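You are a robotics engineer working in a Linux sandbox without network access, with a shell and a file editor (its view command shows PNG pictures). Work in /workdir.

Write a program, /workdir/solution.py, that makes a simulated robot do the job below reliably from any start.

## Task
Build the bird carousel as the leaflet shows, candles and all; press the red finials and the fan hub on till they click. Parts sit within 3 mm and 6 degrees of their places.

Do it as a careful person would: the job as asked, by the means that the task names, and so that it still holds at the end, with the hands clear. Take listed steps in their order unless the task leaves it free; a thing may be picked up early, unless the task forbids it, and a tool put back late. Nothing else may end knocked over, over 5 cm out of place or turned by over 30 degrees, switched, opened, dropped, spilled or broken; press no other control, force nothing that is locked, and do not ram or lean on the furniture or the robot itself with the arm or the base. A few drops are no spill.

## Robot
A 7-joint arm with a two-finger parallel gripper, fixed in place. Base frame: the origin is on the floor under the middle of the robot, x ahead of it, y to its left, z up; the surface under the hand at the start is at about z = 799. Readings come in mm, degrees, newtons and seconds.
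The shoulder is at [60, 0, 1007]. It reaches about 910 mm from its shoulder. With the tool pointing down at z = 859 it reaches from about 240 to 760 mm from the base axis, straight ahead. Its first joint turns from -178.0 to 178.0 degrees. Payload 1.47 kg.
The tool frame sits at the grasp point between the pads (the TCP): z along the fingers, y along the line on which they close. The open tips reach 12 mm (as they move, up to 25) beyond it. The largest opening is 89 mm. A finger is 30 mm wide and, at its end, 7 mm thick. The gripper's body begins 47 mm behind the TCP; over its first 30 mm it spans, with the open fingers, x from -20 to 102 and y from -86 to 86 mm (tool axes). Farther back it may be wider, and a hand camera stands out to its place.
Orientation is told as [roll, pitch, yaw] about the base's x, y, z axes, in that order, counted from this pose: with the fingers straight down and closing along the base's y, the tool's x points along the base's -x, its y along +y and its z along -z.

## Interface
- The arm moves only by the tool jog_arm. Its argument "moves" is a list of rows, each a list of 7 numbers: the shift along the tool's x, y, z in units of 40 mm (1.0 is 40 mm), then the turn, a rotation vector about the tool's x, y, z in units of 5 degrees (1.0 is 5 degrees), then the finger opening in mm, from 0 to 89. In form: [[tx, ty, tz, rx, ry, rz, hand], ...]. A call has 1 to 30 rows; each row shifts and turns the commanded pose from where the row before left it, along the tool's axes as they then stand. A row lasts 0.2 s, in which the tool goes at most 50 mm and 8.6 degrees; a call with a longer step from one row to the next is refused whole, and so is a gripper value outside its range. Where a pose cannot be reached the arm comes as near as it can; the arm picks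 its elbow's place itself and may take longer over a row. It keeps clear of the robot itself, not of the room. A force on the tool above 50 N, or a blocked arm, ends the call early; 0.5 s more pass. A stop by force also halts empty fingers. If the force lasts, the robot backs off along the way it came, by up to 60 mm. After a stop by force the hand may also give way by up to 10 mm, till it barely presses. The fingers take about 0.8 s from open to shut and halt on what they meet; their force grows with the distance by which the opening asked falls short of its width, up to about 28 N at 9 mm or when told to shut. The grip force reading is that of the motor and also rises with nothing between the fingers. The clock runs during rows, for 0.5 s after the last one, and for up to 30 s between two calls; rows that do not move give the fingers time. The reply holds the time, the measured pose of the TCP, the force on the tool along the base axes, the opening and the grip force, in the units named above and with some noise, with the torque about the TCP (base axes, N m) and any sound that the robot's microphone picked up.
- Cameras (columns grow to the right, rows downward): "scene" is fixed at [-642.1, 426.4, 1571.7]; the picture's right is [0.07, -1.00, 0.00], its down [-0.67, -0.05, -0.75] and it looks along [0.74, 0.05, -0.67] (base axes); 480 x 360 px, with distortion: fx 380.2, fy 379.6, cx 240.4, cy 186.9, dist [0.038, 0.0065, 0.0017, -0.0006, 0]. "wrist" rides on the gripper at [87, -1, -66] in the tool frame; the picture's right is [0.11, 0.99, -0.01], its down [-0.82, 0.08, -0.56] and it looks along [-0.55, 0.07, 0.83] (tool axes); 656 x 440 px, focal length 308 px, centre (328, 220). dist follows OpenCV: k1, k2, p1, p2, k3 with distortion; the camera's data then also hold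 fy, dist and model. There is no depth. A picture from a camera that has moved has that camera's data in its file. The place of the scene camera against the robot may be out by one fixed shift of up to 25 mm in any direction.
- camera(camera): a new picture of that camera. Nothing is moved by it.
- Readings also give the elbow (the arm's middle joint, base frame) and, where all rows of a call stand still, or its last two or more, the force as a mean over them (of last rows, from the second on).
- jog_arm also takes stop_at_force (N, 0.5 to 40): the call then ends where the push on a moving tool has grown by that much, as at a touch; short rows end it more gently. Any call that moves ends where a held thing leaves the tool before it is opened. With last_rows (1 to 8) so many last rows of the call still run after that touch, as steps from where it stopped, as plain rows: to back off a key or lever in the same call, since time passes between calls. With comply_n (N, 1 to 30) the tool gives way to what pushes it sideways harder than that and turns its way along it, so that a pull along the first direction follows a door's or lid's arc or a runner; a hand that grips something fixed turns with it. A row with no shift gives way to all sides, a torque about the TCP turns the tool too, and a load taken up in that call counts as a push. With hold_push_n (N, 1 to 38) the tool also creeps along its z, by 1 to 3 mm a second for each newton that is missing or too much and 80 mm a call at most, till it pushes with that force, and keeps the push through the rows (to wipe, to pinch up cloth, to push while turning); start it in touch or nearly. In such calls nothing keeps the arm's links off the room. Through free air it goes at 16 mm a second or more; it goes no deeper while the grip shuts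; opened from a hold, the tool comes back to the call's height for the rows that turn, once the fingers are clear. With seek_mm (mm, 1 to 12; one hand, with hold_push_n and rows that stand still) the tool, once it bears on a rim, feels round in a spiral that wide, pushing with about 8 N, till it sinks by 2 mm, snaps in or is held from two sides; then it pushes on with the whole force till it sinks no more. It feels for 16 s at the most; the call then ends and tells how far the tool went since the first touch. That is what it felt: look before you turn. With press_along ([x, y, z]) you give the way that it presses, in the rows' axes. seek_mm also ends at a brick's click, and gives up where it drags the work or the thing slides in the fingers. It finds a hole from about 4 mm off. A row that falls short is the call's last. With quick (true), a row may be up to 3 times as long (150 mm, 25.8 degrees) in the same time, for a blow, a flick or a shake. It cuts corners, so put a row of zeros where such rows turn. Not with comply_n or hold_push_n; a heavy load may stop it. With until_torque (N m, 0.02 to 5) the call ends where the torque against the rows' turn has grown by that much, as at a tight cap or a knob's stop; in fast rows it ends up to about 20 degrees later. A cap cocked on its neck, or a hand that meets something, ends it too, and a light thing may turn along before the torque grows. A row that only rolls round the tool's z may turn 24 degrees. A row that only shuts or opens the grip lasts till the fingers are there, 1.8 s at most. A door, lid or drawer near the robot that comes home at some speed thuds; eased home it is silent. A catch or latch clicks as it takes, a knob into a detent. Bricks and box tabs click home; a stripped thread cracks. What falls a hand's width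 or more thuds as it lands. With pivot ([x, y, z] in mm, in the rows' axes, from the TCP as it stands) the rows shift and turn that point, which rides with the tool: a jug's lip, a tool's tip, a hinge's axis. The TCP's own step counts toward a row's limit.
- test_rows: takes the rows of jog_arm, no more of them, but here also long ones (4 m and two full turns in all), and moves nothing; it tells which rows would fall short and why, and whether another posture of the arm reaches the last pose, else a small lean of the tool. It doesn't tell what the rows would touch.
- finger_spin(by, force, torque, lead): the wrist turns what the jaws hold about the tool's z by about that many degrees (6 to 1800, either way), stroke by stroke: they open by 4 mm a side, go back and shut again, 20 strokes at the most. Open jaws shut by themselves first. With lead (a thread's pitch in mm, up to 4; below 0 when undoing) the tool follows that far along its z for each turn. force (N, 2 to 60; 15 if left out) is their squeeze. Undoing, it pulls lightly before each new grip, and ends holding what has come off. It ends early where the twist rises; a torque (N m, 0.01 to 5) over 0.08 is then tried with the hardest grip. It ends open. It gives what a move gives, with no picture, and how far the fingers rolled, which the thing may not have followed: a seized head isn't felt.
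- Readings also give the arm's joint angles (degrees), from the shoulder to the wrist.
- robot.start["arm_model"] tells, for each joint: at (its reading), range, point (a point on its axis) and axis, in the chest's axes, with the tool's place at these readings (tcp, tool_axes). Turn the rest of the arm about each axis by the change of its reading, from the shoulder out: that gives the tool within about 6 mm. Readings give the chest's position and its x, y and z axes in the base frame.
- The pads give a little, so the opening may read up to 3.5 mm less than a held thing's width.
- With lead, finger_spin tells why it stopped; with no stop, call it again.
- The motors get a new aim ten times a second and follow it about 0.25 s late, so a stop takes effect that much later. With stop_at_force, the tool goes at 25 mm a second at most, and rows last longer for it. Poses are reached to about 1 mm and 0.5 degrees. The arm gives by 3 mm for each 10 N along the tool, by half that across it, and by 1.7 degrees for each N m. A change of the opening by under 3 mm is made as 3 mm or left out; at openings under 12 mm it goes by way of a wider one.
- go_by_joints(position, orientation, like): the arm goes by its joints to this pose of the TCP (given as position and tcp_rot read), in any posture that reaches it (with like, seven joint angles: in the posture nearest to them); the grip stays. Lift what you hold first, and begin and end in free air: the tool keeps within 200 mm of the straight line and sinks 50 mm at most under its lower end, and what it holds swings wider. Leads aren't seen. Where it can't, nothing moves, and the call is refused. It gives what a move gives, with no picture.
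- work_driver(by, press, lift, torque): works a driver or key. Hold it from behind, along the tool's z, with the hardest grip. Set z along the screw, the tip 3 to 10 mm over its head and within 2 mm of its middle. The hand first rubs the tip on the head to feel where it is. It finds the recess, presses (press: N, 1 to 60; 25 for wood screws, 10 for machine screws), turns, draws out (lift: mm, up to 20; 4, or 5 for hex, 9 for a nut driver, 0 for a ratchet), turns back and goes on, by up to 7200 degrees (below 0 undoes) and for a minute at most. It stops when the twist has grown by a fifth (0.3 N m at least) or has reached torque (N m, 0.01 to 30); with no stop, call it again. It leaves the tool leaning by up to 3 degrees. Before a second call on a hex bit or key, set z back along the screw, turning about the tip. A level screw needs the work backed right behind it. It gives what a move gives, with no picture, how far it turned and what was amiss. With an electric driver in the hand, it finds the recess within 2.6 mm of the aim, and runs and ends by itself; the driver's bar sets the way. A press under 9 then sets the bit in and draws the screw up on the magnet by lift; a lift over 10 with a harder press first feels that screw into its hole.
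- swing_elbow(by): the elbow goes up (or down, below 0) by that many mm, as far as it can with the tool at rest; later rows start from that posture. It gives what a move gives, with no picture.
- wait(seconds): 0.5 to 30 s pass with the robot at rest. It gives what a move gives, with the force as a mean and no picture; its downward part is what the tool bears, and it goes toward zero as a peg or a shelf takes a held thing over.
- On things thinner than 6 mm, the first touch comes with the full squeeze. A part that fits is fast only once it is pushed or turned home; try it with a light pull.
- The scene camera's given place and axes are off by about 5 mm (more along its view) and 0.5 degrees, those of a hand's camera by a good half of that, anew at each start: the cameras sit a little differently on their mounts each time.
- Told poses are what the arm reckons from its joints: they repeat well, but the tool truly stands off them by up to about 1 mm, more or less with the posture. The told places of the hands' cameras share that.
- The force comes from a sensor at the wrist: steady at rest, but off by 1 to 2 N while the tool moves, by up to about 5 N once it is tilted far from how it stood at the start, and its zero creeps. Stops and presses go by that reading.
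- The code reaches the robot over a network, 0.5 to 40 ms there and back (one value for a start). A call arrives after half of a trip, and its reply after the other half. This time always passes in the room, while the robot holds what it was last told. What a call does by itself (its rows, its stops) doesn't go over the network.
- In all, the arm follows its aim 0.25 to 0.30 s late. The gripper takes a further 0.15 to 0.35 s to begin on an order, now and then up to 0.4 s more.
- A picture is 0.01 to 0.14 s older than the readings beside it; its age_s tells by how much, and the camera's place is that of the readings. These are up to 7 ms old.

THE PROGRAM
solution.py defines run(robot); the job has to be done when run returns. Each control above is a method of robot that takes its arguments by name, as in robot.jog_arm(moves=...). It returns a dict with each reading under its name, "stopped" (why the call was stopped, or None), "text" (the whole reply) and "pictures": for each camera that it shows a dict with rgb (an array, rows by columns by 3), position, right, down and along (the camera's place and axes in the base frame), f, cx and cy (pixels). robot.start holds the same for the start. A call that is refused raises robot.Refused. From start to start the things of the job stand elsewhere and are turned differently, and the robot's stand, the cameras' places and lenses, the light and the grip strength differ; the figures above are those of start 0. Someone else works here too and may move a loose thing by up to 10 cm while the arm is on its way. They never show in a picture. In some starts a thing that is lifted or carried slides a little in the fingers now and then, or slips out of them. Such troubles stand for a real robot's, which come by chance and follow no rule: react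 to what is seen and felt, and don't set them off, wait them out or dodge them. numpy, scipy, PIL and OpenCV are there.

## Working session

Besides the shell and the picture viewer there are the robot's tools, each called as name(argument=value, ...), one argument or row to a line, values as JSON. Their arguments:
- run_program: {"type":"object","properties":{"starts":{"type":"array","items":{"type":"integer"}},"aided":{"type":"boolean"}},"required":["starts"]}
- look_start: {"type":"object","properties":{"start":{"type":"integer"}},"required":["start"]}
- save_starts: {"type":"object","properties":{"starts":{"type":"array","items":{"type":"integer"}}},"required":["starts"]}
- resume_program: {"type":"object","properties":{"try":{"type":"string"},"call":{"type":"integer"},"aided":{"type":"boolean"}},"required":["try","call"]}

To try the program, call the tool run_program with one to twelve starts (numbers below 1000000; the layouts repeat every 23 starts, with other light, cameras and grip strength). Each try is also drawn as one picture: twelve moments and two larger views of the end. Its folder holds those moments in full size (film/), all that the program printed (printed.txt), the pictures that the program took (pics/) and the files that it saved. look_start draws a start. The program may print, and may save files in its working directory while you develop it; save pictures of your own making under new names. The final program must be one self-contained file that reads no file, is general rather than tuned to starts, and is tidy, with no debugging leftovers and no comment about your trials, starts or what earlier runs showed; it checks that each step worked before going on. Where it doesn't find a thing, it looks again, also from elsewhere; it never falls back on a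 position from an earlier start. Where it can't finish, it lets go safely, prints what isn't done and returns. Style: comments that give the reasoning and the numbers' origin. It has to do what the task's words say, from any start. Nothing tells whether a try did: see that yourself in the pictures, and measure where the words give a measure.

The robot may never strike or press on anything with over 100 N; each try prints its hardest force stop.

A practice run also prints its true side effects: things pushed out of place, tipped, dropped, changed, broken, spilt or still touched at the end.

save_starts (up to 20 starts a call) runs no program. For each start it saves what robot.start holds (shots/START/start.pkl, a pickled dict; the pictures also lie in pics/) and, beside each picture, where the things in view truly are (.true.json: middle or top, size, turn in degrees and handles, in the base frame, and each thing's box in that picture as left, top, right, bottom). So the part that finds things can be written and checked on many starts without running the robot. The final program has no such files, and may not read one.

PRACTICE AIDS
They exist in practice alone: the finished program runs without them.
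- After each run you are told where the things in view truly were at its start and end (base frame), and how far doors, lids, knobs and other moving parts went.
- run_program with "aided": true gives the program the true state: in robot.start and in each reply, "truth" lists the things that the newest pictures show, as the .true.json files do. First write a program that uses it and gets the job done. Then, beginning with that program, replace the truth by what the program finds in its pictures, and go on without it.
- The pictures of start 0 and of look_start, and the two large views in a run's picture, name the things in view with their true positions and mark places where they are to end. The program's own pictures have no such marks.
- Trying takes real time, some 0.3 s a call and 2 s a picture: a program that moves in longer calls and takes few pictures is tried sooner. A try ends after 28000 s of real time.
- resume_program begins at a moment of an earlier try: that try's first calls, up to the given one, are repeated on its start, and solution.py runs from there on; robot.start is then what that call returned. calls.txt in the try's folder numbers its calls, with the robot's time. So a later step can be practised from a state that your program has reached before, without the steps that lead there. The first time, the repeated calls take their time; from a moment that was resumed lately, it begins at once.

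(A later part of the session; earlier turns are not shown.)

run_program(
  starts=[4,5,6,7,8,9,10,11,12,13,14,15],
  aided=true,
)

```text
start 4: the program ran to its end; ended at 23 s after 23 calls; force stops 0; side effects: none; picture: runs/009_start4/film.png
truly, at the start (base frame, mm): carousel turntable middle [742.0, 261.0, 890.0], turned -107.0 degrees; little blue bird middle [668.0, 39.0, 830.0], turned 119.0 degrees; little blue bird middle [588.0, 318.0, 830.0], turned 80.0 degrees; turned pillar middle [562.0, 233.0, 882.0], turned -73.0 degrees; turned pillar middle [597.0, 195.0, 882.0], turned 122.0 degrees; bridge bar middle [469.0, 131.0, 815.0], turned -76.0 degrees; fan vane middle [22.0, 423.0, 825.0], turned -22.0 degrees; fan vane middle [105.0, 530.0, 832.0], turned 127.0 degrees; fan vane middle [129.0, 594.0, 816.0], turned 15.0 degrees; fan vane middle [255.0, 591.0, 821.0], turned 125.0 degrees; fan vane middle [334.0, 477.0, 816.0], turned 126.0 degrees; fan vane middle [240.0, 479.0, 832.0], turned -53.0 degrees; little red candle middle [524.0, 198.0, 844.0], turned 122.0 degrees; little red candle middle [559.0, 160.0, 844.0], turned -94.0 degrees; little red candle middle [594.0, 122.0, 844.0], turned -72.0 degrees; little red candle middle [632.0, 157.0, 844.0], turned -90.0 degrees
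truly, at the end (base frame, mm): carousel turntable middle [742.0, 261.0, 890.0], turned -107.0 degrees; little blue bird middle [668.0, 39.0, 830.0], turned 119.0 degrees; little blue bird middle [588.0, 318.0, 830.0], turned 80.0 degrees; turned pillar middle [562.0, 233.0, 882.0], turned -73.0 degrees; turned pillar middle [597.0, 195.0, 882.0], turned 122.0 degrees; bridge bar middle [469.0, 131.0, 815.0], turned -76.0 degrees; fan vane middle [22.0, 423.0, 825.0], turned -22.0 degrees; fan vane middle [105.0, 530.0, 832.0], turned 127.0 degrees; fan vane middle [129.0, 594.0, 816.0], turned 15.0 degrees; fan vane middle [255.0, 591.0, 821.0], turned 125.0 degrees; fan vane middle [334.0, 477.0, 816.0], turned 126.0 degrees; fan vane middle [240.0, 479.0, 832.0], turned -53.0 degrees; little red candle middle [524.0, 198.0, 844.0], turned 122.0 degrees; little red candle middle [559.0, 160.0, 844.0], turned -94.0 degrees; little red candle middle [594.0, 122.0, 844.0], turned -72.0 degrees; little red candle middle [632.0, 157.0, 844.0], turned -90.0 degrees

start 5: the program ran to its end; ended at 22 s after 23 calls; force stops 0; side effects: none; picture: runs/009_start5/film.png
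truly, at the start (base frame, mm): carousel turntable middle [699.0, 160.0, 877.0], turned 146.0 degrees; little blue bird middle [378.0, 539.0, 816.0], turned -150.0 degrees; little blue bird middle [671.0, 14.0, 816.0], turned 6.0 degrees; turned pillar middle [583.0, 313.0, 869.0], turned 79.0 degrees; turned pillar middle [623.0, 281.0, 869.0], turned -107.0 degrees; bridge bar middle [503.0, 214.0, 801.0], turned -30.0 degrees; fan vane middle [48.0, 503.0, 812.0], turned -25.0 degrees; fan vane middle [119.0, 595.0, 818.0], turned 138.0 degrees; fan vane middle [171.0, 653.0, 818.0], turned 138.0 degrees; fan vane middle [183.0, 427.0, 807.0], turned 58.0 degrees; fan vane middle [210.0, 513.0, 818.0], turned -42.0 degrees; fan vane middle [262.0, 571.0, 818.0], turned -42.0 degrees; little red candle middle [550.0, 272.0, 831.0], turned 110.0 degrees; little red candle middle [591.0, 240.0, 831.0], turned -108.0 degrees; little red candle middle [632.0, 208.0, 831.0], turned 97.0 degrees; little red candle middle [664.0, 249.0, 831.0], turned 58.0 degrees
truly, at the end (base frame, mm): carousel turntable middle [699.0, 160.0, 877.0], turned 146.0 degrees; little blue bird middle [378.0, 539.0, 816.0], turned -150.0 degrees; little blue bird middle [671.0, 14.0, 816.0], turned 6.0 degrees; turned pillar middle [583.0, 313.0, 869.0], turned 79.0 degrees; turned pillar middle [623.0, 281.0, 869.0], turned -107.0 degrees; bridge bar middle [503.0, 214.0, 801.0], turned -30.0 degrees; fan vane middle [48.0, 503.0, 812.0], turned -25.0 degrees; fan vane middle [119.0, 595.0, 818.0], turned 138.0 degrees; fan vane middle [171.0, 653.0, 818.0], turned 138.0 degrees; fan vane middle [183.0, 427.0, 807.0], turned 58.0 degrees; fan vane middle [210.0, 513.0, 818.0],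 turned -42.0 degrees; fan vane middle [262.0, 571.0, 818.0], turned -42.0 degrees; little red candle middle [550.0, 272.0, 831.0], turned 110.0 degrees; little red candle middle [591.0, 240.0, 831.0], turned -108.0 degrees; little red candle middle [632.0, 208.0, 831.0], turned 97.0 degrees; little red candle middle [664.0, 249.0, 831.0], turned 58.0 degrees

start 6: the program ran to its end; ended at 22 s after 23 calls; force stops 0; side effects: none; picture: runs/009_start6/film.png
truly, at the start (base frame, mm): carousel turntable middle [646.0, 202.0, 875.0], turned -6.0 degrees; little blue bird middle [336.0, 375.0, 819.0], turned -134.0 degrees; little blue bird middle [620.0, 26.0, 819.0], turned -65.0 degrees; turned pillar middle [495.0, 146.0, 868.0], turned 147.0 degrees; turned pillar middle [525.0, 108.0, 868.0], turned 132.0 degrees; bridge bar middle [363.0, 59.0, 805.0], turned -45.0 degrees; fan vane middle [-4.0, 327.0, 806.0], turned -56.0 degrees; fan vane middle [50.0, 466.0, 821.0], turned 136.0 degrees; fan vane middle [64.0, 530.0, 810.0], turned -156.0 degrees; fan vane middle [78.0, 335.0, 821.0], turned -45.0 degrees; fan vane middle [129.0, 385.0, 821.0], turned -46.0 degrees; fan vane middle [181.0, 435.0, 821.0], turned -46.0 degrees; little red candle middle [457.0, 117.0, 832.0], turned 53.0 degrees; little red candle middle [487.0, 79.0, 832.0], turned 8.0 degrees; little red candle middle [516.0, 41.0, 832.0], turned 64.0 degrees; little red candle middle [554.0, 71.0, 832.0], turned 110.0 degrees
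truly, at the end (base frame, mm): carousel turntable middle [646.0, 202.0, 875.0], turned -6.0 degrees; little blue bird middle [336.0, 375.0, 819.0], turned -134.0 degrees; little blue bird middle [620.0, 26.0, 819.0], turned -65.0 degrees; turned pillar middle [495.0, 146.0, 868.0], turned 147.0 degrees; turned pillar middle [525.0, 108.0, 868.0], turned 132.0 degrees; bridge bar middle [363.0, 59.0, 805.0], turned -45.0 degrees; fan vane middle [-4.0, 327.0, 806.0], turned -56.0 degrees; fan vane middle [50.0, 466.0, 821.0], turned 136.0 degrees; fan vane middle [64.0, 530.0, 810.0], turned -156.0 degrees; fan vane middle [78.0, 335.0, 821.0], turned -45.0 degrees; fan vane middle [129.0, 385.0, 821.0], turned -46.0 degrees; fan vane middle [181.0, 435.0, 821.0], turned -46.0 degrees; little red candle middle [457.0, 117.0, 832.0], turned 53.0 degrees; little red candle middle [487.0, 79.0, 832.0], turned 8.0 degrees; little red candle middle [516.0, 41.0, 832.0], turned 64.0 degrees; little red candle middle [554.0, 71.0, 832.0], turned 110.0 degrees

start 7: the program ran to its end; ended at 22 s after 23 calls; force stops 0; side effects: none; picture: runs/009_start7/film.png
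truly, at the start (base frame, mm): carousel turntable middle [424.0, 158.0, 873.0], turned -133.0 degrees; little blue bird middle [615.0, 214.0, 825.0], turned 180.0 degrees; little blue bird middle [721.0, 77.0, 825.0], turned -140.0 degrees; turned pillar middle [541.0, 168.0, 871.0], turned 95.0 degrees; turned pillar middle [572.0, 135.0, 871.0], turned 38.0 degrees; bridge bar middle [451.0, 47.0, 812.0], turned 124.0 degrees; fan vane middle [90.0, 318.0, 813.0], turned 119.0 degrees; fan vane middle [174.0, 526.0, 827.0], turned 130.0 degrees; fan vane middle [140.0, 358.0, 827.0], turned -50.0 degrees; fan vane middle [191.0, 402.0, 827.0], turned -50.0 degrees; fan vane middle [273.0, 460.0, 813.0], turned 53.0 degrees; little red candle middle [509.0, 137.0, 838.0], turned -130.0 degrees; little red candle middle [539.0, 104.0, 838.0], turned 58.0 degrees; little red candle middle [570.0, 72.0, 838.0], turned 33.0 degrees; little red candle middle [602.0, 102.0, 838.0], turned -164.0 degrees; red finial middle [687.0, 179.0, 816.0], turned -45.0 degrees
truly, at the end (base frame, mm): carousel turntable middle [424.0, 158.0, 873.0], turned -133.0 degrees; little blue bird middle [615.0, 214.0, 825.0], turned 180.0 degrees; little blue bird middle [721.0, 77.0, 825.0], turned -140.0 degrees; turned pillar middle [541.0, 168.0, 871.0], turned 95.0 degrees; turned pillar middle [572.0, 135.0, 871.0], turned 38.0 degrees; bridge bar middle [451.0, 47.0, 812.0], turned 124.0 degrees; fan vane middle [90.0, 318.0, 813.0], turned 119.0 degrees; fan vane middle [140.0, 358.0, 827.0], turned -50.0 degrees; fan vane middle [273.0, 460.0, 813.0], turned 53.0 degrees; little red candle middle [509.0, 137.0, 838.0], turned -130.0 degrees; little red candle middle [539.0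, 104.0, 838.0], turned 58.0 degrees; little red candle middle [570.0, 72.0, 838.0], turned 33.0 degrees; little red candle middle [602.0, 102.0, 838.0], turned -164.0 degrees; red finial middle [687.0, 179.0, 816.0], turned -45.0 degrees; red finial middle [600.0, -55.0, 816.0], turned 49.0 degrees; fan hub middle [341.0, 132.0, 816.0], turned -150.0 degrees

start 8: the program ran to its end; ended at 21 s after 23 calls; force stops 0; side effects: none; picture: runs/009_start8/film.png
truly, at the start (base frame, mm): carousel turntable middle [494.0, 278.0, 889.0], turned 86.0 degrees; little blue bird middle [714.0, 113.0, 828.0], turned -156.0 degrees; little blue bird middle [349.0, 477.0, 828.0], turned -144.0 degrees; turned pillar middle [569.0, 233.0, 877.0], turned -30.0 degrees; turned pillar middle [601.0, 198.0, 877.0], turned 140.0 degrees; bridge bar middle [318.0, 158.0, 815.0], turned -56.0 degrees; fan vane middle [1.0, 521.0, 818.0], turned -84.0 degrees; fan vane middle [88.0, 585.0, 830.0], turned 132.0 degrees; fan vane middle [141.0, 632.0, 830.0], turned 132.0 degrees; fan vane middle [85.0, 421.0, 815.0], turned -46.0 degrees; fan vane middle [233.0, 510.0, 815.0], turned -176.0 degrees; fan vane middle [138.0, 326.0, 815.0], turned 113.0 degrees; little red candle middle [534.0, 200.0, 842.0], turned 69.0 degrees; little red candle middle [567.0, 166.0, 842.0], turned -100.0 degrees; little red candle middle [599.0, 131.0, 842.0], turned 92.0 degrees; little red candle middle [634.0, 163.0, 842.0], turned 97.0 degrees
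truly, at the end (base frame, mm): carousel turntable middle [494.0, 278.0, 889.0], turned 86.0 degrees; little blue bird middle [714.0, 113.0, 828.0], turned -156.0 degrees; little blue bird middle [349.0, 477.0, 828.0], turned -144.0 degrees; turned pillar middle [569.0, 233.0, 877.0], turned -30.0 degrees; turned pillar middle [601.0, 198.0, 877.0], turned 140.0 degrees; bridge bar middle [318.0, 158.0, 815.0], turned -56.0 degrees; fan vane middle [1.0, 521.0, 818.0], turned -84.0 degrees; fan vane middle [88.0, 585.0, 830.0], turned 132.0 degrees; fan vane middle [141.0, 632.0, 830.0], turned 132.0 degrees; fan vane middle [85.0, 421.0, 815.0], turned -46.0 degrees; fan vane middle [233.0, 510.0, 815.0], turned -176.0 degrees; fan vane middle [138.0, 326.0, 815.0], turned 113.0 degrees; little red candle middle [534.0, 200.0, 842.0], turned 69.0 degrees; little red candle middle [567.0, 166.0, 842.0], turned -100.0 degrees; little red candle middle [599.0, 131.0, 842.0], turned 92.0 degrees; little red candle middle [634.0, 163.0, 842.0], turned 97.0 degrees

start 9: the program ran to its end; ended at 21 s after 23 calls; force stops 0; side effects: none; picture: runs/009_start9/film.png
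truly, at the start (base frame, mm): carousel turntable middle [745.0, 125.0, 881.0], turned -122.0 degrees; little blue bird middle [646.0, 349.0, 826.0], turned -143.0 degrees; little blue bird middle [522.0, 29.0, 826.0], turned 70.0 degrees; turned pillar middle [567.0, 260.0, 874.0], turned -97.0 degrees; turned pillar middle [594.0, 220.0, 874.0], turned 5.0 degrees; bridge bar middle [482.0, 166.0, 812.0], turned -64.0 degrees; fan vane middle [117.0, 526.0, 827.0], turned 140.0 degrees; fan vane middle [273.0, 266.0, 813.0], turned -66.0 degrees; fan vane middle [213.0, 687.0, 818.0], turned -170.0 degrees; fan vane middle [301.0, 575.0, 828.0], turned 103.0 degrees; fan vane middle [249.0, 509.0, 827.0], turned -40.0 degrees; fan vane middle [118.0, 443.0, 813.0], turned 107.0 degrees; little red candle middle [528.0, 233.0, 839.0], turned 34.0 degrees; little red candle middle [554.0, 194.0, 839.0], turned 51.0 degrees; little red candle middle [581.0, 154.0, 839.0], turned 135.0 degrees; little red candle middle [620.0, 181.0, 839.0], turned -127.0 degrees
truly, at the end (base frame, mm): carousel turntable middle [745.0, 125.0, 881.0], turned -122.0 degrees; little blue bird middle [522.0, 29.0, 826.0], turned 70.0 degrees; turned pillar middle [567.0, 260.0, 874.0], turned -97.0 degrees; turned pillar middle [594.0, 220.0, 874.0], turned 5.0 degrees; bridge bar middle [482.0, 166.0, 812.0], turned -64.0 degrees; fan vane middle [117.0, 526.0, 827.0], turned 140.0 degrees; fan vane middle [273.0, 266.0, 813.0], turned -66.0 degrees; fan vane middle [118.0, 443.0, 813.0], turned 107.0 degrees; little red candle middle [528.0, 233.0, 839.0], turned 34.0 degrees; little red candle middle [554.0, 194.0, 839.0], turned 51.0 degrees; little red candle middle [581.0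, 154.0, 839.0], turned 135.0 degrees; little red candle middle [620.0, 181.0, 839.0], turned -127.0 degrees; red finial middle [559.0, -23.0, 816.0], turned -145.0 degrees; red finial middle [590.0, 68.0, 816.0], turned -19.0 degrees; fan hub middle [614.0, -42.0, 815.0], turned -67.0 degrees; drilled parts board middle [549.0, 244.0, 815.0], turned -56.0 degrees

start 10: the program ran to its end; ended at 22 s after 23 calls; force stops 0; side effects: none; picture: runs/009_start10/film.png
truly, at the start (base frame, mm): carousel turntable middle [489.0, 256.0, 882.0], turned -93.0 degrees; little blue bird middle [737.0, 298.0, 824.0], turned 147.0 degrees; little blue bird middle [656.0, 46.0, 824.0], turned 170.0 degrees; turned pillar middle [566.0, 220.0, 871.0], turned 44.0 degrees; turned pillar middle [601.0, 190.0, 871.0], turned -106.0 degrees; bridge bar middle [453.0, 151.0, 810.0], turned 126.0 degrees; fan vane middle [61.0, 524.0, 816.0], turned -53.0 degrees; fan vane middle [441.0, 478.0, 811.0], turned 144.0 degrees; fan vane middle [215.0, 626.0, 826.0], turned 123.0 degrees; fan vane middle [181.0, 450.0, 814.0], turned 34.0 degrees; fan vane middle [216.0, 497.0, 826.0], turned -57.0 degrees; fan vane middle [309.0, 538.0, 811.0], turned -146.0 degrees; little red candle middle [536.0, 185.0, 837.0], turned -75.0 degrees; little red candle middle [570.0, 155.0, 837.0], turned 80.0 degrees; little red candle middle [605.0, 125.0, 837.0], turned -163.0 degrees; little red candle middle [635.0, 159.0, 837.0], turned -6.0 degrees
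truly, at the end (base frame, mm): carousel turntable middle [489.0, 256.0, 882.0], turned -93.0 degrees; little blue bird middle [737.0, 298.0, 824.0], turned 147.0 degrees; little blue bird middle [656.0, 46.0, 824.0], turned 170.0 degrees; turned pillar middle [566.0, 220.0, 871.0], turned 44.0 degrees; turned pillar middle [601.0, 190.0, 871.0], turned -106.0 degrees; bridge bar middle [453.0, 151.0, 810.0], turned 126.0 degrees; fan vane middle [61.0, 524.0, 816.0], turned -53.0 degrees; fan vane middle [441.0, 478.0, 811.0], turned 144.0 degrees; fan vane middle [215.0, 626.0, 826.0], turned 123.0 degrees; fan vane middle [181.0, 450.0, 814.0], turned 34.0 degrees; fan vane middle [216.0, 497.0, 826.0], turned -57.0 degrees; fan vane middle [309.0, 538.0, 811.0], turned -146.0 degrees; little red candle middle [536.0, 185.0, 837.0], turned -75.0 degrees; little red candle middle [570.0, 155.0, 837.0], turned 80.0 degrees; little red candle middle [605.0, 125.0, 837.0], turned -163.0 degrees; little red candle middle [635.0, 159.0, 837.0], turned -6.0 degrees

start 11: the program ran to its end; ended at 21 s after 23 calls; force stops 0; side effects: none; picture: runs/009_start11/film.png
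truly, at the start (base frame, mm): carousel turntable middle [572.0, 349.0, 868.0], turned 53.0 degrees; little blue bird middle [677.0, 405.0, 811.0], turned -173.0 degrees; little blue bird middle [564.0, 90.0, 811.0], turned -110.0 degrees; turned pillar middle [637.0, 296.0, 857.0], turned 69.0 degrees; turned pillar middle [663.0, 259.0, 857.0], turned 123.0 degrees; bridge bar middle [425.0, 197.0, 797.0], turned 125.0 degrees; fan vane middle [56.0, 519.0, 798.0], turned 101.0 degrees; fan vane middle [133.0, 586.0, 812.0], turned 146.0 degrees; fan vane middle [473.0, 472.0, 798.0], turned -40.0 degrees; fan vane middle [184.0, 470.0, 812.0], turned -34.0 degrees; fan vane middle [222.0, 526.0, 812.0], turned -34.0 degrees; fan vane middle [167.0, 646.0, 807.0], turned -111.0 degrees; little red candle middle [600.0, 270.0, 823.0], turned -77.0 degrees; little red candle middle [626.0, 233.0, 823.0], turned -37.0 degrees; little red candle middle [652.0, 195.0, 823.0], turned -76.0 degrees; little red candle middle [689.0, 221.0, 823.0], turned -81.0 degrees
truly, at the end (base frame, mm): carousel turntable middle [572.0, 349.0, 868.0], turned 53.0 degrees; little blue bird middle [677.0, 405.0, 811.0], turned -173.0 degrees; little blue bird middle [564.0, 90.0, 811.0], turned -110.0 degrees; turned pillar middle [637.0, 296.0, 857.0], turned 69.0 degrees; turned pillar middle [663.0, 259.0, 857.0], turned 123.0 degrees; bridge bar middle [425.0, 197.0, 797.0], turned 125.0 degrees; fan vane middle [56.0, 519.0, 798.0], turned 101.0 degrees; fan vane middle [133.0, 586.0, 812.0], turned 146.0 degrees; fan vane middle [473.0, 472.0, 798.0], turned -40.0 degrees; fan vane middle [184.0, 470.0, 812.0], turned -34.0 degrees; fan vane middle [222.0, 526.0, 812.0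], turned -34.0 degrees; fan vane middle [167.0, 646.0, 807.0], turned -111.0 degrees; little red candle middle [600.0, 270.0, 823.0], turned -77.0 degrees; little red candle middle [626.0, 233.0, 823.0], turned -37.0 degrees; little red candle middle [652.0, 195.0, 823.0], turned -76.0 degrees; little red candle middle [689.0, 221.0, 823.0], turned -81.0 degrees

start 12: the program ran to its end; ended at 21 s after 23 calls; force stops 0; side effects: none; picture: runs/009_start12/film.png
truly, at the start (base frame, mm): carousel turntable middle [356.0, 261.0, 876.0], turned -87.0 degrees; little blue bird middle [565.0, 133.0, 813.0], turned -22.0 degrees; little blue bird middle [519.0, 341.0, 813.0], turned -141.0 degrees; turned pillar middle [440.0, 229.0, 863.0], turned -57.0 degrees; turned pillar middle [479.0, 199.0, 863.0], turned 84.0 degrees; bridge bar middle [289.0, 107.0, 799.0], turned -46.0 degrees; fan vane middle [-68.0, 501.0, 815.0], turned 126.0 degrees; fan vane middle [-8.0, 544.0, 815.0], turned 126.0 degrees; fan vane middle [52.0, 587.0, 815.0], turned 126.0 degrees; fan vane middle [21.0, 366.0, 805.0], turned 51.0 degrees; fan vane middle [119.0, 570.0, 805.0], turned 129.0 degrees; fan vane middle [120.0, 493.0, 815.0], turned -54.0 degrees; little red candle middle [411.0, 189.0, 827.0], turned -151.0 degrees; little red candle middle [450.0, 160.0, 827.0], turned -24.0 degrees; little red candle middle [489.0, 130.0, 827.0], turned -90.0 degrees; little red candle middle [519.0, 169.0, 827.0], turned 110.0 degrees
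truly, at the end (base frame, mm): carousel turntable middle [356.0, 261.0, 876.0], turned -87.0 degrees; little blue bird middle [565.0, 133.0, 813.0], turned -22.0 degrees; little blue bird middle [519.0, 341.0, 813.0], turned -141.0 degrees; turned pillar middle [440.0, 229.0, 863.0], turned -57.0 degrees; turned pillar middle [479.0, 199.0, 863.0], turned 84.0 degrees; bridge bar middle [289.0, 107.0, 799.0], turned -46.0 degrees; fan vane middle [-68.0, 501.0, 815.0], turned 126.0 degrees; fan vane middle [-8.0, 544.0, 815.0], turned 126.0 degrees; fan vane middle [52.0, 587.0, 815.0], turned 126.0 degrees; fan vane middle [21.0, 366.0, 805.0], turned 51.0 degrees; fan vane middle [119.0, 570.0, 805.0], turned 129.0 degrees; fan vane middle [120.0, 493.0, 815.0], turned -54.0 degrees; little red candle middle [411.0, 189.0, 827.0], turned -151.0 degrees; little red candle middle [450.0, 160.0, 827.0], turned -24.0 degrees; little red candle middle [489.0, 130.0, 827.0], turned -90.0 degrees; little red candle middle [519.0, 169.0, 827.0], turned 110.0 degrees

start 13: the program ran to its end; ended at 23 s after 23 calls; force stops 0; side effects: none; picture: runs/009_start13/film.png
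truly, at the start (base frame, mm): carousel turntable middle [487.0, 207.0, 883.0], turned 29.0 degrees; little blue bird middle [600.0, 262.0, 821.0], turned 167.0 degrees; little blue bird middle [591.0, -98.0, 821.0], turned 58.0 degrees; turned pillar middle [548.0, 142.0, 871.0], turned 177.0 degrees; turned pillar middle [570.0, 99.0, 871.0], turned 48.0 degrees; bridge bar middle [515.0, -10.0, 807.0], turned 126.0 degrees; fan vane middle [55.0, 463.0, 823.0], turned 122.0 degrees; fan vane middle [117.0, 502.0, 823.0], turned 122.0 degrees; fan vane middle [178.0, 541.0, 823.0], turned 122.0 degrees; fan vane middle [117.0, 367.0, 823.0], turned -58.0 degrees; fan vane middle [178.0, 406.0, 823.0], turned -58.0 degrees; fan vane middle [256.0, 468.0, 823.0], turned 74.0 degrees; little red candle middle [505.0, 120.0, 835.0], turned 145.0 degrees; little red candle middle [527.0, 77.0, 835.0], turned -2.0 degrees; little red candle middle [549.0, 34.0, 835.0], turned 132.0 degrees; little red candle middle [592.0, 56.0, 835.0], turned -65.0 degrees
truly, at the end (base frame, mm): carousel turntable middle [487.0, 207.0, 883.0], turned 29.0 degrees; little blue bird middle [600.0, 262.0, 821.0], turned 167.0 degrees; little blue bird middle [591.0, -98.0, 821.0], turned 58.0 degrees; turned pillar middle [548.0, 142.0, 871.0], turned 177.0 degrees; turned pillar middle [570.0, 99.0, 871.0], turned 48.0 degrees; bridge bar middle [515.0, -10.0, 807.0], turned 126.0 degrees; fan vane middle [55.0, 463.0, 823.0], turned 122.0 degrees; fan vane middle [117.0, 502.0, 823.0], turned 122.0 degrees; fan vane middle [178.0, 541.0, 823.0], turned 122.0 degrees; fan vane middle [117.0, 367.0, 823.0], turned -58.0 degrees; fan vane middle [178.0, 406.0, 823.0], turned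 -58.0 degrees; fan vane middle [256.0, 468.0, 823.0], turned 74.0 degrees; little red candle middle [505.0, 120.0, 835.0], turned 145.0 degrees; little red candle middle [527.0, 77.0, 835.0], turned -2.0 degrees; little red candle middle [549.0, 34.0, 835.0], turned 132.0 degrees; little red candle middle [592.0, 56.0, 835.0], turned -65.0 degrees

start 14: the program ran to its end; ended at 22 s after 23 calls; force stops 0; side effects: none; picture: runs/009_start14/film.png
truly, at the start (base frame, mm): carousel turntable middle [673.0, -17.0, 881.0], turned -92.0 degrees; little blue bird middle [516.0, 154.0, 824.0], turned -93.0 degrees; little blue bird middle [559.0, 387.0, 824.0], turned 157.0 degrees; turned pillar middle [593.0, 245.0, 874.0], turned -21.0 degrees; turned pillar middle [632.0, 214.0, 874.0], turned 4.0 degrees; bridge bar middle [456.0, 119.0, 809.0], turned -54.0 degrees; fan vane middle [110.0, 554.0, 825.0], turned 127.0 degrees; fan vane middle [256.0, 343.0, 810.0], turned -63.0 degrees; fan vane middle [227.0, 643.0, 825.0], turned 127.0 degrees; fan vane middle [180.0, 461.0, 825.0], turned -53.0 degrees; fan vane middle [239.0, 506.0, 825.0], turned -53.0 degrees; fan vane middle [319.0, 546.0, 820.0], turned 91.0 degrees; little red candle middle [563.0, 206.0, 838.0], turned 73.0 degrees; little red candle middle [601.0, 176.0, 838.0], turned 124.0 degrees; little red candle middle [640.0, 145.0, 838.0], turned 168.0 degrees; little red candle middle [670.0, 184.0, 838.0], turned -48.0 degrees
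truly, at the end (base frame, mm): carousel turntable middle [673.0, -17.0, 881.0], turned -92.0 degrees; little blue bird middle [516.0, 154.0, 824.0], turned -93.0 degrees; little blue bird middle [559.0, 387.0, 824.0], turned 157.0 degrees; turned pillar middle [593.0, 245.0, 874.0], turned -21.0 degrees; turned pillar middle [632.0, 214.0, 874.0], turned 4.0 degrees; bridge bar middle [456.0, 119.0, 809.0], turned -54.0 degrees; fan vane middle [110.0, 554.0, 825.0], turned 127.0 degrees; fan vane middle [256.0, 343.0, 810.0], turned -63.0 degrees; fan vane middle [227.0, 643.0, 825.0], turned 127.0 degrees; fan vane middle [180.0, 461.0, 825.0], turned -53.0 degrees; fan vane middle [239.0, 506.0, 825.0], turned -53.0 degrees; fan vane middle [319.0, 546.0, 820.0], turned 91.0 degrees; little red candle middle [563.0, 206.0, 838.0], turned 73.0 degrees; little red candle middle [601.0, 176.0, 838.0], turned 124.0 degrees; little red candle middle [640.0, 145.0, 838.0], turned 168.0 degrees; little red candle middle [670.0, 184.0, 838.0], turned -48.0 degrees

start 15: the program ran to its end; ended at 22 s after 23 calls; force stops 0; side effects: none; picture: runs/009_start15/film.png
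truly, at the start (base frame, mm): carousel turntable middle [464.0, 354.0, 877.0], turned -43.0 degrees; little blue bird middle [425.0, 450.0, 820.0], turned 110.0 degrees; little blue bird middle [679.0, 228.0, 820.0], turned 59.0 degrees; turned pillar middle [534.0, 310.0, 866.0], turned -32.0 degrees; turned pillar middle [564.0, 276.0, 866.0], turned -18.0 degrees; bridge bar middle [354.0, 213.0, 806.0], turned -42.0 degrees; fan vane middle [70.0, 554.0, 821.0], turned 134.0 degrees; fan vane middle [119.0, 601.0, 821.0], turned 135.0 degrees; fan vane middle [175.0, 667.0, 818.0], turned 175.0 degrees; fan vane middle [144.0, 468.0, 819.0], turned 3.0 degrees; fan vane middle [193.0, 525.0, 821.0], turned -46.0 degrees; fan vane middle [280.0, 602.0, 807.0], turned -115.0 degrees; little red candle middle [500.0, 280.0, 832.0], turned -163.0 degrees; little red candle middle [530.0, 246.0, 832.0], turned 61.0 degrees; little red candle middle [560.0, 212.0, 832.0], turned -144.0 degrees; little red candle middle [594.0, 242.0, 832.0], turned -112.0 degrees
truly, at the end (base frame, mm): carousel turntable middle [464.0, 354.0, 877.0], turned -43.0 degrees; little blue bird middle [425.0, 450.0, 820.0], turned 110.0 degrees; little blue bird middle [679.0, 228.0, 820.0], turned 59.0 degrees; turned pillar middle [534.0, 310.0, 866.0], turned -32.0 degrees; turned pillar middle [564.0, 276.0, 866.0], turned -18.0 degrees; bridge bar middle [354.0, 213.0, 806.0], turned -42.0 degrees; fan vane middle [70.0, 554.0, 821.0], turned 134.0 degrees; fan vane middle [119.0, 601.0, 821.0], turned 135.0 degrees; fan vane middle [175.0, 667.0, 818.0], turned 175.0 degrees; fan vane middle [144.0, 468.0, 819.0], turned 3.0 degrees; fan vane middle [193.0, 525.0, 821.0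], turned -46.0 degrees; fan vane middle [280.0, 602.0, 807.0], turned -115.0 degrees; little red candle middle [500.0, 280.0, 832.0], turned -163.0 degrees; little red candle middle [530.0, 246.0, 832.0], turned 61.0 degrees; little red candle middle [560.0, 212.0, 832.0], turned -144.0 degrees; little red candle middle [594.0, 242.0, 832.0], turned -112.0 degrees
```

run_program(
  starts=[16,17,18,19,20,21,22],
  aided=true,
)

```text
start 16: the program ran to its end; ended at 22 s after 23 calls; force stops 0; side effects: none; picture: runs/010_start16/film.png
truly, at the start (base frame, mm): carousel turntable middle [469.0, 150.0, 894.0], turned 9.0 degrees; little blue bird middle [451.0, 14.0, 829.0], turned 104.0 degrees; little blue bird middle [694.0, 186.0, 829.0], turned -107.0 degrees; turned pillar middle [535.0, 85.0, 881.0], turned -88.0 degrees; turned pillar middle [559.0, 41.0, 881.0], turned -153.0 degrees; bridge bar middle [631.0, -127.0, 815.0], turned 53.0 degrees; fan vane middle [104.0, 320.0, 816.0], turned -63.0 degrees; fan vane middle [152.0, 451.0, 831.0], turned 134.0 degrees; fan vane middle [196.0, 536.0, 816.0], turned 33.0 degrees; fan vane middle [182.0, 313.0, 831.0], turned -46.0 degrees; fan vane middle [236.0, 366.0, 831.0], turned -46.0 degrees; fan vane middle [290.0, 418.0, 831.0], turned -46.0 degrees; little red candle middle [491.0, 60.0, 844.0], turned -142.0 degrees; little red candle middle [515.0, 16.0, 844.0], turned -40.0 degrees; little red candle middle [540.0, -28.0, 844.0], turned 153.0 degrees; little red candle middle [584.0, -3.0, 844.0], turned -2.0 degrees
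truly, at the end (base frame, mm): carousel turntable middle [469.0, 150.0, 894.0], turned 9.0 degrees; little blue bird middle [451.0, 14.0, 829.0], turned 104.0 degrees; little blue bird middle [694.0, 186.0, 829.0], turned -107.0 degrees; turned pillar middle [535.0, 85.0, 881.0], turned -88.0 degrees; turned pillar middle [559.0, 41.0, 881.0], turned -153.0 degrees; bridge bar middle [631.0, -127.0, 815.0], turned 53.0 degrees; fan vane middle [104.0, 320.0, 816.0], turned -63.0 degrees; fan vane middle [152.0, 451.0, 831.0], turned 134.0 degrees; fan vane middle [196.0, 536.0, 816.0], turned 33.0 degrees; fan vane middle [182.0, 313.0, 831.0], turned -46.0 degrees; fan vane middle [236.0, 366.0, 831.0], turned -46.0 degrees; fan vane middle [290.0, 418.0, 831.0], turned -46.0 degrees; little red candle middle [491.0, 60.0, 844.0], turned -142.0 degrees; little red candle middle [515.0, 16.0, 844.0], turned -40.0 degrees; little red candle middle [540.0, -28.0, 844.0], turned 153.0 degrees; little red candle middle [584.0, -3.0, 844.0], turned -2.0 degrees

start 17: the program ran to its end; ended at 21 s after 23 calls; force stops 0; side effects: none; picture: runs/010_start17/film.png
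truly, at the start (base frame, mm): carousel turntable middle [607.0, 321.0, 872.0], turned -53.0 degrees; little blue bird middle [452.0, 80.0, 816.0], turned 141.0 degrees; little blue bird middle [333.0, 445.0, 816.0], turned -39.0 degrees; turned pillar middle [503.0, 267.0, 865.0], turned 129.0 degrees; turned pillar middle [547.0, 246.0, 865.0], turned 108.0 degrees; bridge bar middle [348.0, 143.0, 802.0], turned -50.0 degrees; fan vane middle [-42.0, 457.0, 803.0], turned 64.0 degrees; fan vane middle [47.0, 504.0, 818.0], turned 145.0 degrees; fan vane middle [89.0, 562.0, 818.0], turned 145.0 degrees; fan vane middle [108.0, 306.0, 803.0], turned -49.0 degrees; fan vane middle [140.0, 438.0, 818.0], turned -35.0 degrees; fan vane middle [259.0, 513.0, 803.0], turned -44.0 degrees; little red candle middle [483.0, 224.0, 829.0], turned 65.0 degrees; little red candle middle [526.0, 203.0, 829.0], turned 37.0 degrees; little red candle middle [569.0, 183.0, 829.0], turned -32.0 degrees; little red candle middle [590.0, 226.0, 829.0], turned 46.0 degrees
truly, at the end (base frame, mm): carousel turntable middle [607.0, 321.0, 872.0], turned -53.0 degrees; little blue bird middle [452.0, 80.0, 816.0], turned 141.0 degrees; little blue bird middle [333.0, 445.0, 816.0], turned -39.0 degrees; turned pillar middle [503.0, 267.0, 865.0], turned 129.0 degrees; turned pillar middle [547.0, 246.0, 865.0], turned 108.0 degrees; bridge bar middle [348.0, 143.0, 802.0], turned -50.0 degrees; fan vane middle [-42.0, 457.0, 803.0], turned 64.0 degrees; fan vane middle [47.0, 504.0, 818.0], turned 145.0 degrees; fan vane middle [89.0, 562.0, 818.0], turned 145.0 degrees; fan vane middle [108.0, 306.0, 803.0], turned -49.0 degrees; fan vane middle [140.0, 438.0, 818.0], turned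 -35.0 degrees; fan vane middle [259.0, 513.0, 803.0], turned -44.0 degrees; little red candle middle [483.0, 224.0, 829.0], turned 65.0 degrees; little red candle middle [526.0, 203.0, 829.0], turned 37.0 degrees; little red candle middle [569.0, 183.0, 829.0], turned -32.0 degrees; little red candle middle [590.0, 226.0, 829.0], turned 46.0 degrees

start 18: the program ran to its end; ended at 22 s after 23 calls; force stops 0; side effects: none; picture: runs/010_start18/film.png
truly, at the start (base frame, mm): carousel turntable middle [634.0, 277.0, 877.0], turned -47.0 degrees; little blue bird middle [603.0, -16.0, 819.0], turned 111.0 degrees; little blue bird middle [511.0, 5.0, 819.0], turned 162.0 degrees; turned pillar middle [575.0, 209.0, 870.0], turned -173.0 degrees; turned pillar middle [599.0, 165.0, 870.0], turned 7.0 degrees; bridge bar middle [716.0, 57.0, 805.0], turned 51.0 degrees; fan vane middle [66.0, 539.0, 821.0], turned 126.0 degrees; fan vane middle [125.0, 583.0, 821.0], turned 126.0 degrees; fan vane middle [206.0, 629.0, 821.0], turned -171.0 degrees; fan vane middle [135.0, 445.0, 821.0], turned -54.0 degrees; fan vane middle [194.0, 489.0, 821.0], turned -54.0 degrees; fan vane middle [324.0, 534.0, 806.0], turned -151.0 degrees; little red candle middle [532.0, 185.0, 833.0], turned 158.0 degrees; little red candle middle [555.0, 142.0, 833.0], turned 11.0 degrees; little red candle middle [578.0, 98.0, 833.0], turned -63.0 degrees; little red candle middle [622.0, 121.0, 833.0], turned 92.0 degrees
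truly, at the end (base frame, mm): carousel turntable middle [634.0, 277.0, 877.0], turned -47.0 degrees; little blue bird middle [603.0, -16.0, 819.0], turned 111.0 degrees; little blue bird middle [511.0, 5.0, 819.0], turned 162.0 degrees; turned pillar middle [575.0, 209.0, 870.0], turned -173.0 degrees; turned pillar middle [599.0, 165.0, 870.0], turned 7.0 degrees; bridge bar middle [716.0, 57.0, 805.0], turned 51.0 degrees; fan vane middle [66.0, 539.0, 821.0], turned 126.0 degrees; fan vane middle [125.0, 583.0, 821.0], turned 126.0 degrees; fan vane middle [206.0, 629.0, 821.0], turned -171.0 degrees; fan vane middle [135.0, 445.0, 821.0], turned -54.0 degrees; fan vane middle [194.0, 489.0, 821.0], turned -54.0 degrees; fan vane middle [324.0, 534.0, 806.0], turned -151.0 degrees; little red candle middle [532.0, 185.0, 833.0], turned 158.0 degrees; little red candle middle [555.0, 142.0, 833.0], turned 11.0 degrees; little red candle middle [578.0, 98.0, 833.0], turned -63.0 degrees; little red candle middle [622.0, 121.0, 833.0], turned 92.0 degrees

start 19: the program ran to its end; ended at 23 s after 23 calls; force stops 0; side effects: none; picture: runs/010_start19/film.png
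truly, at the start (base frame, mm): carousel turntable middle [474.0, 241.0, 870.0], turned 114.0 degrees; little blue bird middle [720.0, 124.0, 813.0], turned 174.0 degrees; little blue bird middle [508.0, 351.0, 813.0], turned -104.0 degrees; turned pillar middle [543.0, 197.0, 859.0], turned -154.0 degrees; turned pillar middle [573.0, 164.0, 859.0], turned -60.0 degrees; bridge bar middle [478.0, 67.0, 801.0], turned -41.0 degrees; fan vane middle [183.0, 307.0, 801.0], turned 104.0 degrees; fan vane middle [143.0, 541.0, 815.0], turned 148.0 degrees; fan vane middle [178.0, 598.0, 815.0], turned 148.0 degrees; fan vane middle [101.0, 406.0, 801.0], turned 116.0 degrees; fan vane middle [233.0, 486.0, 815.0], turned -32.0 degrees; fan vane middle [394.0, 445.0, 801.0], turned -67.0 degrees; little red candle middle [510.0, 167.0, 826.0], turned -100.0 degrees; little red candle middle [540.0, 134.0, 826.0], turned 82.0 degrees; little red candle middle [570.0, 101.0, 826.0], turned -20.0 degrees; little red candle middle [603.0, 131.0, 826.0], turned 59.0 degrees
truly, at the end (base frame, mm): carousel turntable middle [474.0, 241.0, 870.0], turned 114.0 degrees; little blue bird middle [720.0, 124.0, 813.0], turned 174.0 degrees; little blue bird middle [508.0, 351.0, 813.0], turned -104.0 degrees; turned pillar middle [543.0, 197.0, 859.0], turned -154.0 degrees; turned pillar middle [573.0, 164.0, 859.0], turned -60.0 degrees; bridge bar middle [478.0, 67.0, 801.0], turned -41.0 degrees; fan vane middle [183.0, 307.0, 801.0], turned 104.0 degrees; fan vane middle [143.0, 541.0, 815.0], turned 148.0 degrees; fan vane middle [178.0, 598.0, 815.0], turned 148.0 degrees; fan vane middle [101.0, 406.0, 801.0], turned 116.0 degrees; fan vane middle [233.0, 486.0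, 815.0], turned -32.0 degrees; fan vane middle [394.0, 445.0, 801.0], turned -67.0 degrees; little red candle middle [510.0, 167.0, 826.0], turned -100.0 degrees; little red candle middle [540.0, 134.0, 826.0], turned 82.0 degrees; little red candle middle [570.0, 101.0, 826.0], turned -20.0 degrees; little red candle middle [603.0, 131.0, 826.0], turned 59.0 degrees

start 20: the program ran to its end; ended at 22 s after 23 calls; force stops 0; side effects: none; picture: runs/010_start20/film.png
truly, at the start (base frame, mm): carousel turntable middle [525.0, 112.0, 872.0], turned -18.0 degrees; little blue bird middle [591.0, -100.0, 811.0], turned 131.0 degrees; little blue bird middle [480.0, 293.0, 811.0], turned 165.0 degrees; turned pillar middle [600.0, 67.0, 860.0], turned -151.0 degrees; turned pillar middle [632.0, 33.0, 860.0], turned -133.0 degrees; bridge bar middle [446.0, 37.0, 798.0], turned 114.0 degrees; fan vane middle [151.0, 372.0, 813.0], turned 138.0 degrees; fan vane middle [199.0, 425.0, 813.0], turned 138.0 degrees; fan vane middle [279.0, 506.0, 799.0], turned -41.0 degrees; fan vane middle [214.0, 305.0, 814.0], turned 0.0 degrees; fan vane middle [281.0, 350.0, 813.0], turned -42.0 degrees; fan vane middle [329.0, 402.0, 813.0], turned -42.0 degrees; little red candle middle [565.0, 35.0, 825.0], turned 109.0 degrees; little red candle middle [598.0, 1.0, 825.0], turned 127.0 degrees; little red candle middle [630.0, -34.0, 825.0], turned -60.0 degrees; little red candle middle [664.0, -1.0, 825.0], turned 161.0 degrees
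truly, at the end (base frame, mm): carousel turntable middle [525.0, 112.0, 872.0], turned -18.0 degrees; little blue bird middle [591.0, -100.0, 811.0], turned 131.0 degrees; little blue bird middle [480.0, 293.0, 811.0], turned 165.0 degrees; turned pillar middle [600.0, 67.0, 860.0], turned -151.0 degrees; turned pillar middle [632.0, 33.0, 860.0], turned -133.0 degrees; bridge bar middle [446.0, 37.0, 798.0], turned 114.0 degrees; fan vane middle [151.0, 372.0, 813.0], turned 138.0 degrees; fan vane middle [199.0, 425.0, 813.0], turned 138.0 degrees; fan vane middle [279.0, 506.0, 799.0], turned -41.0 degrees; fan vane middle [214.0, 305.0, 814.0], turned 0.0 degrees; fan vane middle [281.0, 350.0, 813.0], turned -42.0 degrees; fan vane middle [329.0, 402.0, 813.0], turned -42.0 degrees; little red candle middle [565.0, 35.0, 825.0], turned 109.0 degrees; little red candle middle [598.0, 1.0, 825.0], turned 127.0 degrees; little red candle middle [630.0, -34.0, 825.0], turned -60.0 degrees; little red candle middle [664.0, -1.0, 825.0], turned 161.0 degrees

start 21: the program ran to its end; ended at 21 s after 23 calls; force stops 0; side effects: none; picture: runs/010_start21/film.png
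truly, at the start (base frame, mm): carousel turntable middle [343.0, 320.0, 873.0], turned -84.0 degrees; little blue bird middle [73.0, 346.0, 815.0], turned 129.0 degrees; little blue bird middle [385.0, 128.0, 815.0], turned -172.0 degrees; turned pillar middle [420.0, 283.0, 862.0], turned 14.0 degrees; turned pillar middle [454.0, 253.0, 862.0], turned -163.0 degrees; bridge bar middle [517.0, 62.0, 801.0], turned -32.0 degrees; fan vane middle [147.0, 505.0, 802.0], turned -147.0 degrees; fan vane middle [-44.0, 577.0, 816.0], turned 134.0 degrees; fan vane middle [5.0, 625.0, 816.0], turned 134.0 degrees; fan vane middle [-97.0, 522.0, 816.0], turned -125.0 degrees; fan vane middle [32.0, 499.0, 816.0], turned -46.0 degrees; fan vane middle [270.0, 491.0, 802.0], turned 106.0 degrees; little red candle middle [389.0, 249.0, 828.0], turned -158.0 degrees; little red candle middle [424.0, 218.0, 828.0], turned -39.0 degrees; little red candle middle [458.0, 188.0, 828.0], turned 14.0 degrees; little red candle middle [489.0, 222.0, 828.0], turned -78.0 degrees
truly, at the end (base frame, mm): carousel turntable middle [343.0, 320.0, 873.0], turned -84.0 degrees; little blue bird middle [73.0, 346.0, 815.0], turned 129.0 degrees; little blue bird middle [385.0, 128.0, 815.0], turned -172.0 degrees; turned pillar middle [420.0, 283.0, 862.0], turned 14.0 degrees; turned pillar middle [454.0, 253.0, 862.0], turned -163.0 degrees; bridge bar middle [517.0, 62.0, 801.0], turned -32.0 degrees; fan vane middle [147.0, 505.0, 802.0], turned -147.0 degrees; fan vane middle [-44.0, 577.0, 816.0], turned 134.0 degrees; fan vane middle [5.0, 625.0, 816.0], turned 134.0 degrees; fan vane middle [-97.0, 522.0, 816.0], turned -125.0 degrees; fan vane middle [32.0, 499.0, 816.0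], turned -46.0 degrees; fan vane middle [270.0, 491.0, 802.0], turned 106.0 degrees; little red candle middle [389.0, 249.0, 828.0], turned -158.0 degrees; little red candle middle [424.0, 218.0, 828.0], turned -39.0 degrees; little red candle middle [458.0, 188.0, 828.0], turned 14.0 degrees; little red candle middle [489.0, 222.0, 828.0], turned -78.0 degrees

start 22: the program ran to its end; ended at 21 s after 23 calls; force stops 0; side effects: none; picture: runs/010_start22/film.png
truly, at the start (base frame, mm): carousel turntable middle [437.0, -20.0, 876.0], turned 126.0 degrees; little blue bird middle [573.0, 38.0, 824.0], turned 97.0 degrees; little blue bird middle [554.0, -67.0, 824.0], turned 119.0 degrees; turned pillar middle [511.0, 170.0, 870.0], turned -136.0 degrees; turned pillar middle [538.0, 134.0, 870.0], turned -128.0 degrees; bridge bar middle [318.0, 72.0, 811.0], turned -21.0 degrees; fan vane middle [50.0, 421.0, 826.0], turned 131.0 degrees; fan vane middle [100.0, 465.0, 826.0], turned 131.0 degrees; fan vane middle [150.0, 509.0, 826.0], turned 131.0 degrees; fan vane middle [120.0, 342.0, 826.0], turned -49.0 degrees; fan vane middle [170.0, 386.0, 826.0], turned -49.0 degrees; fan vane middle [220.0, 430.0, 826.0], turned -49.0 degrees; little red candle middle [476.0, 143.0, 837.0], turned -70.0 degrees; little red candle middle [502.0, 107.0, 837.0], turned 138.0 degrees; little red candle middle [529.0, 71.0, 837.0], turned 77.0 degrees; little red candle middle [565.0, 98.0, 837.0], turned 90.0 degrees
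truly, at the end (base frame, mm): carousel turntable middle [437.0, -20.0, 876.0], turned 126.0 degrees; little blue bird middle [573.0, 38.0, 824.0], turned 97.0 degrees; little blue bird middle [554.0, -67.0, 824.0], turned 119.0 degrees; turned pillar middle [511.0, 170.0, 870.0], turned -136.0 degrees; turned pillar middle [538.0, 134.0, 870.0], turned -128.0 degrees; bridge bar middle [318.0, 72.0, 811.0], turned -21.0 degrees; fan vane middle [50.0, 421.0, 826.0], turned 131.0 degrees; fan vane middle [100.0, 465.0, 826.0], turned 131.0 degrees; fan vane middle [150.0, 509.0, 826.0], turned 131.0 degrees; fan vane middle [120.0, 342.0, 826.0], turned -49.0 degrees; fan vane middle [170.0, 386.0, 826.0], turned -49.0 degrees; fan vane middle [220.0, 430.0, 826.0], turned -49.0 degrees; little red candle middle [476.0, 143.0, 837.0], turned -70.0 degrees; little red candle middle [502.0, 107.0, 837.0], turned 138.0 degrees; little red candle middle [529.0, 71.0, 837.0], turned 77.0 degrees; little red candle middle [565.0, 98.0, 837.0], turned 90.0 degrees
```

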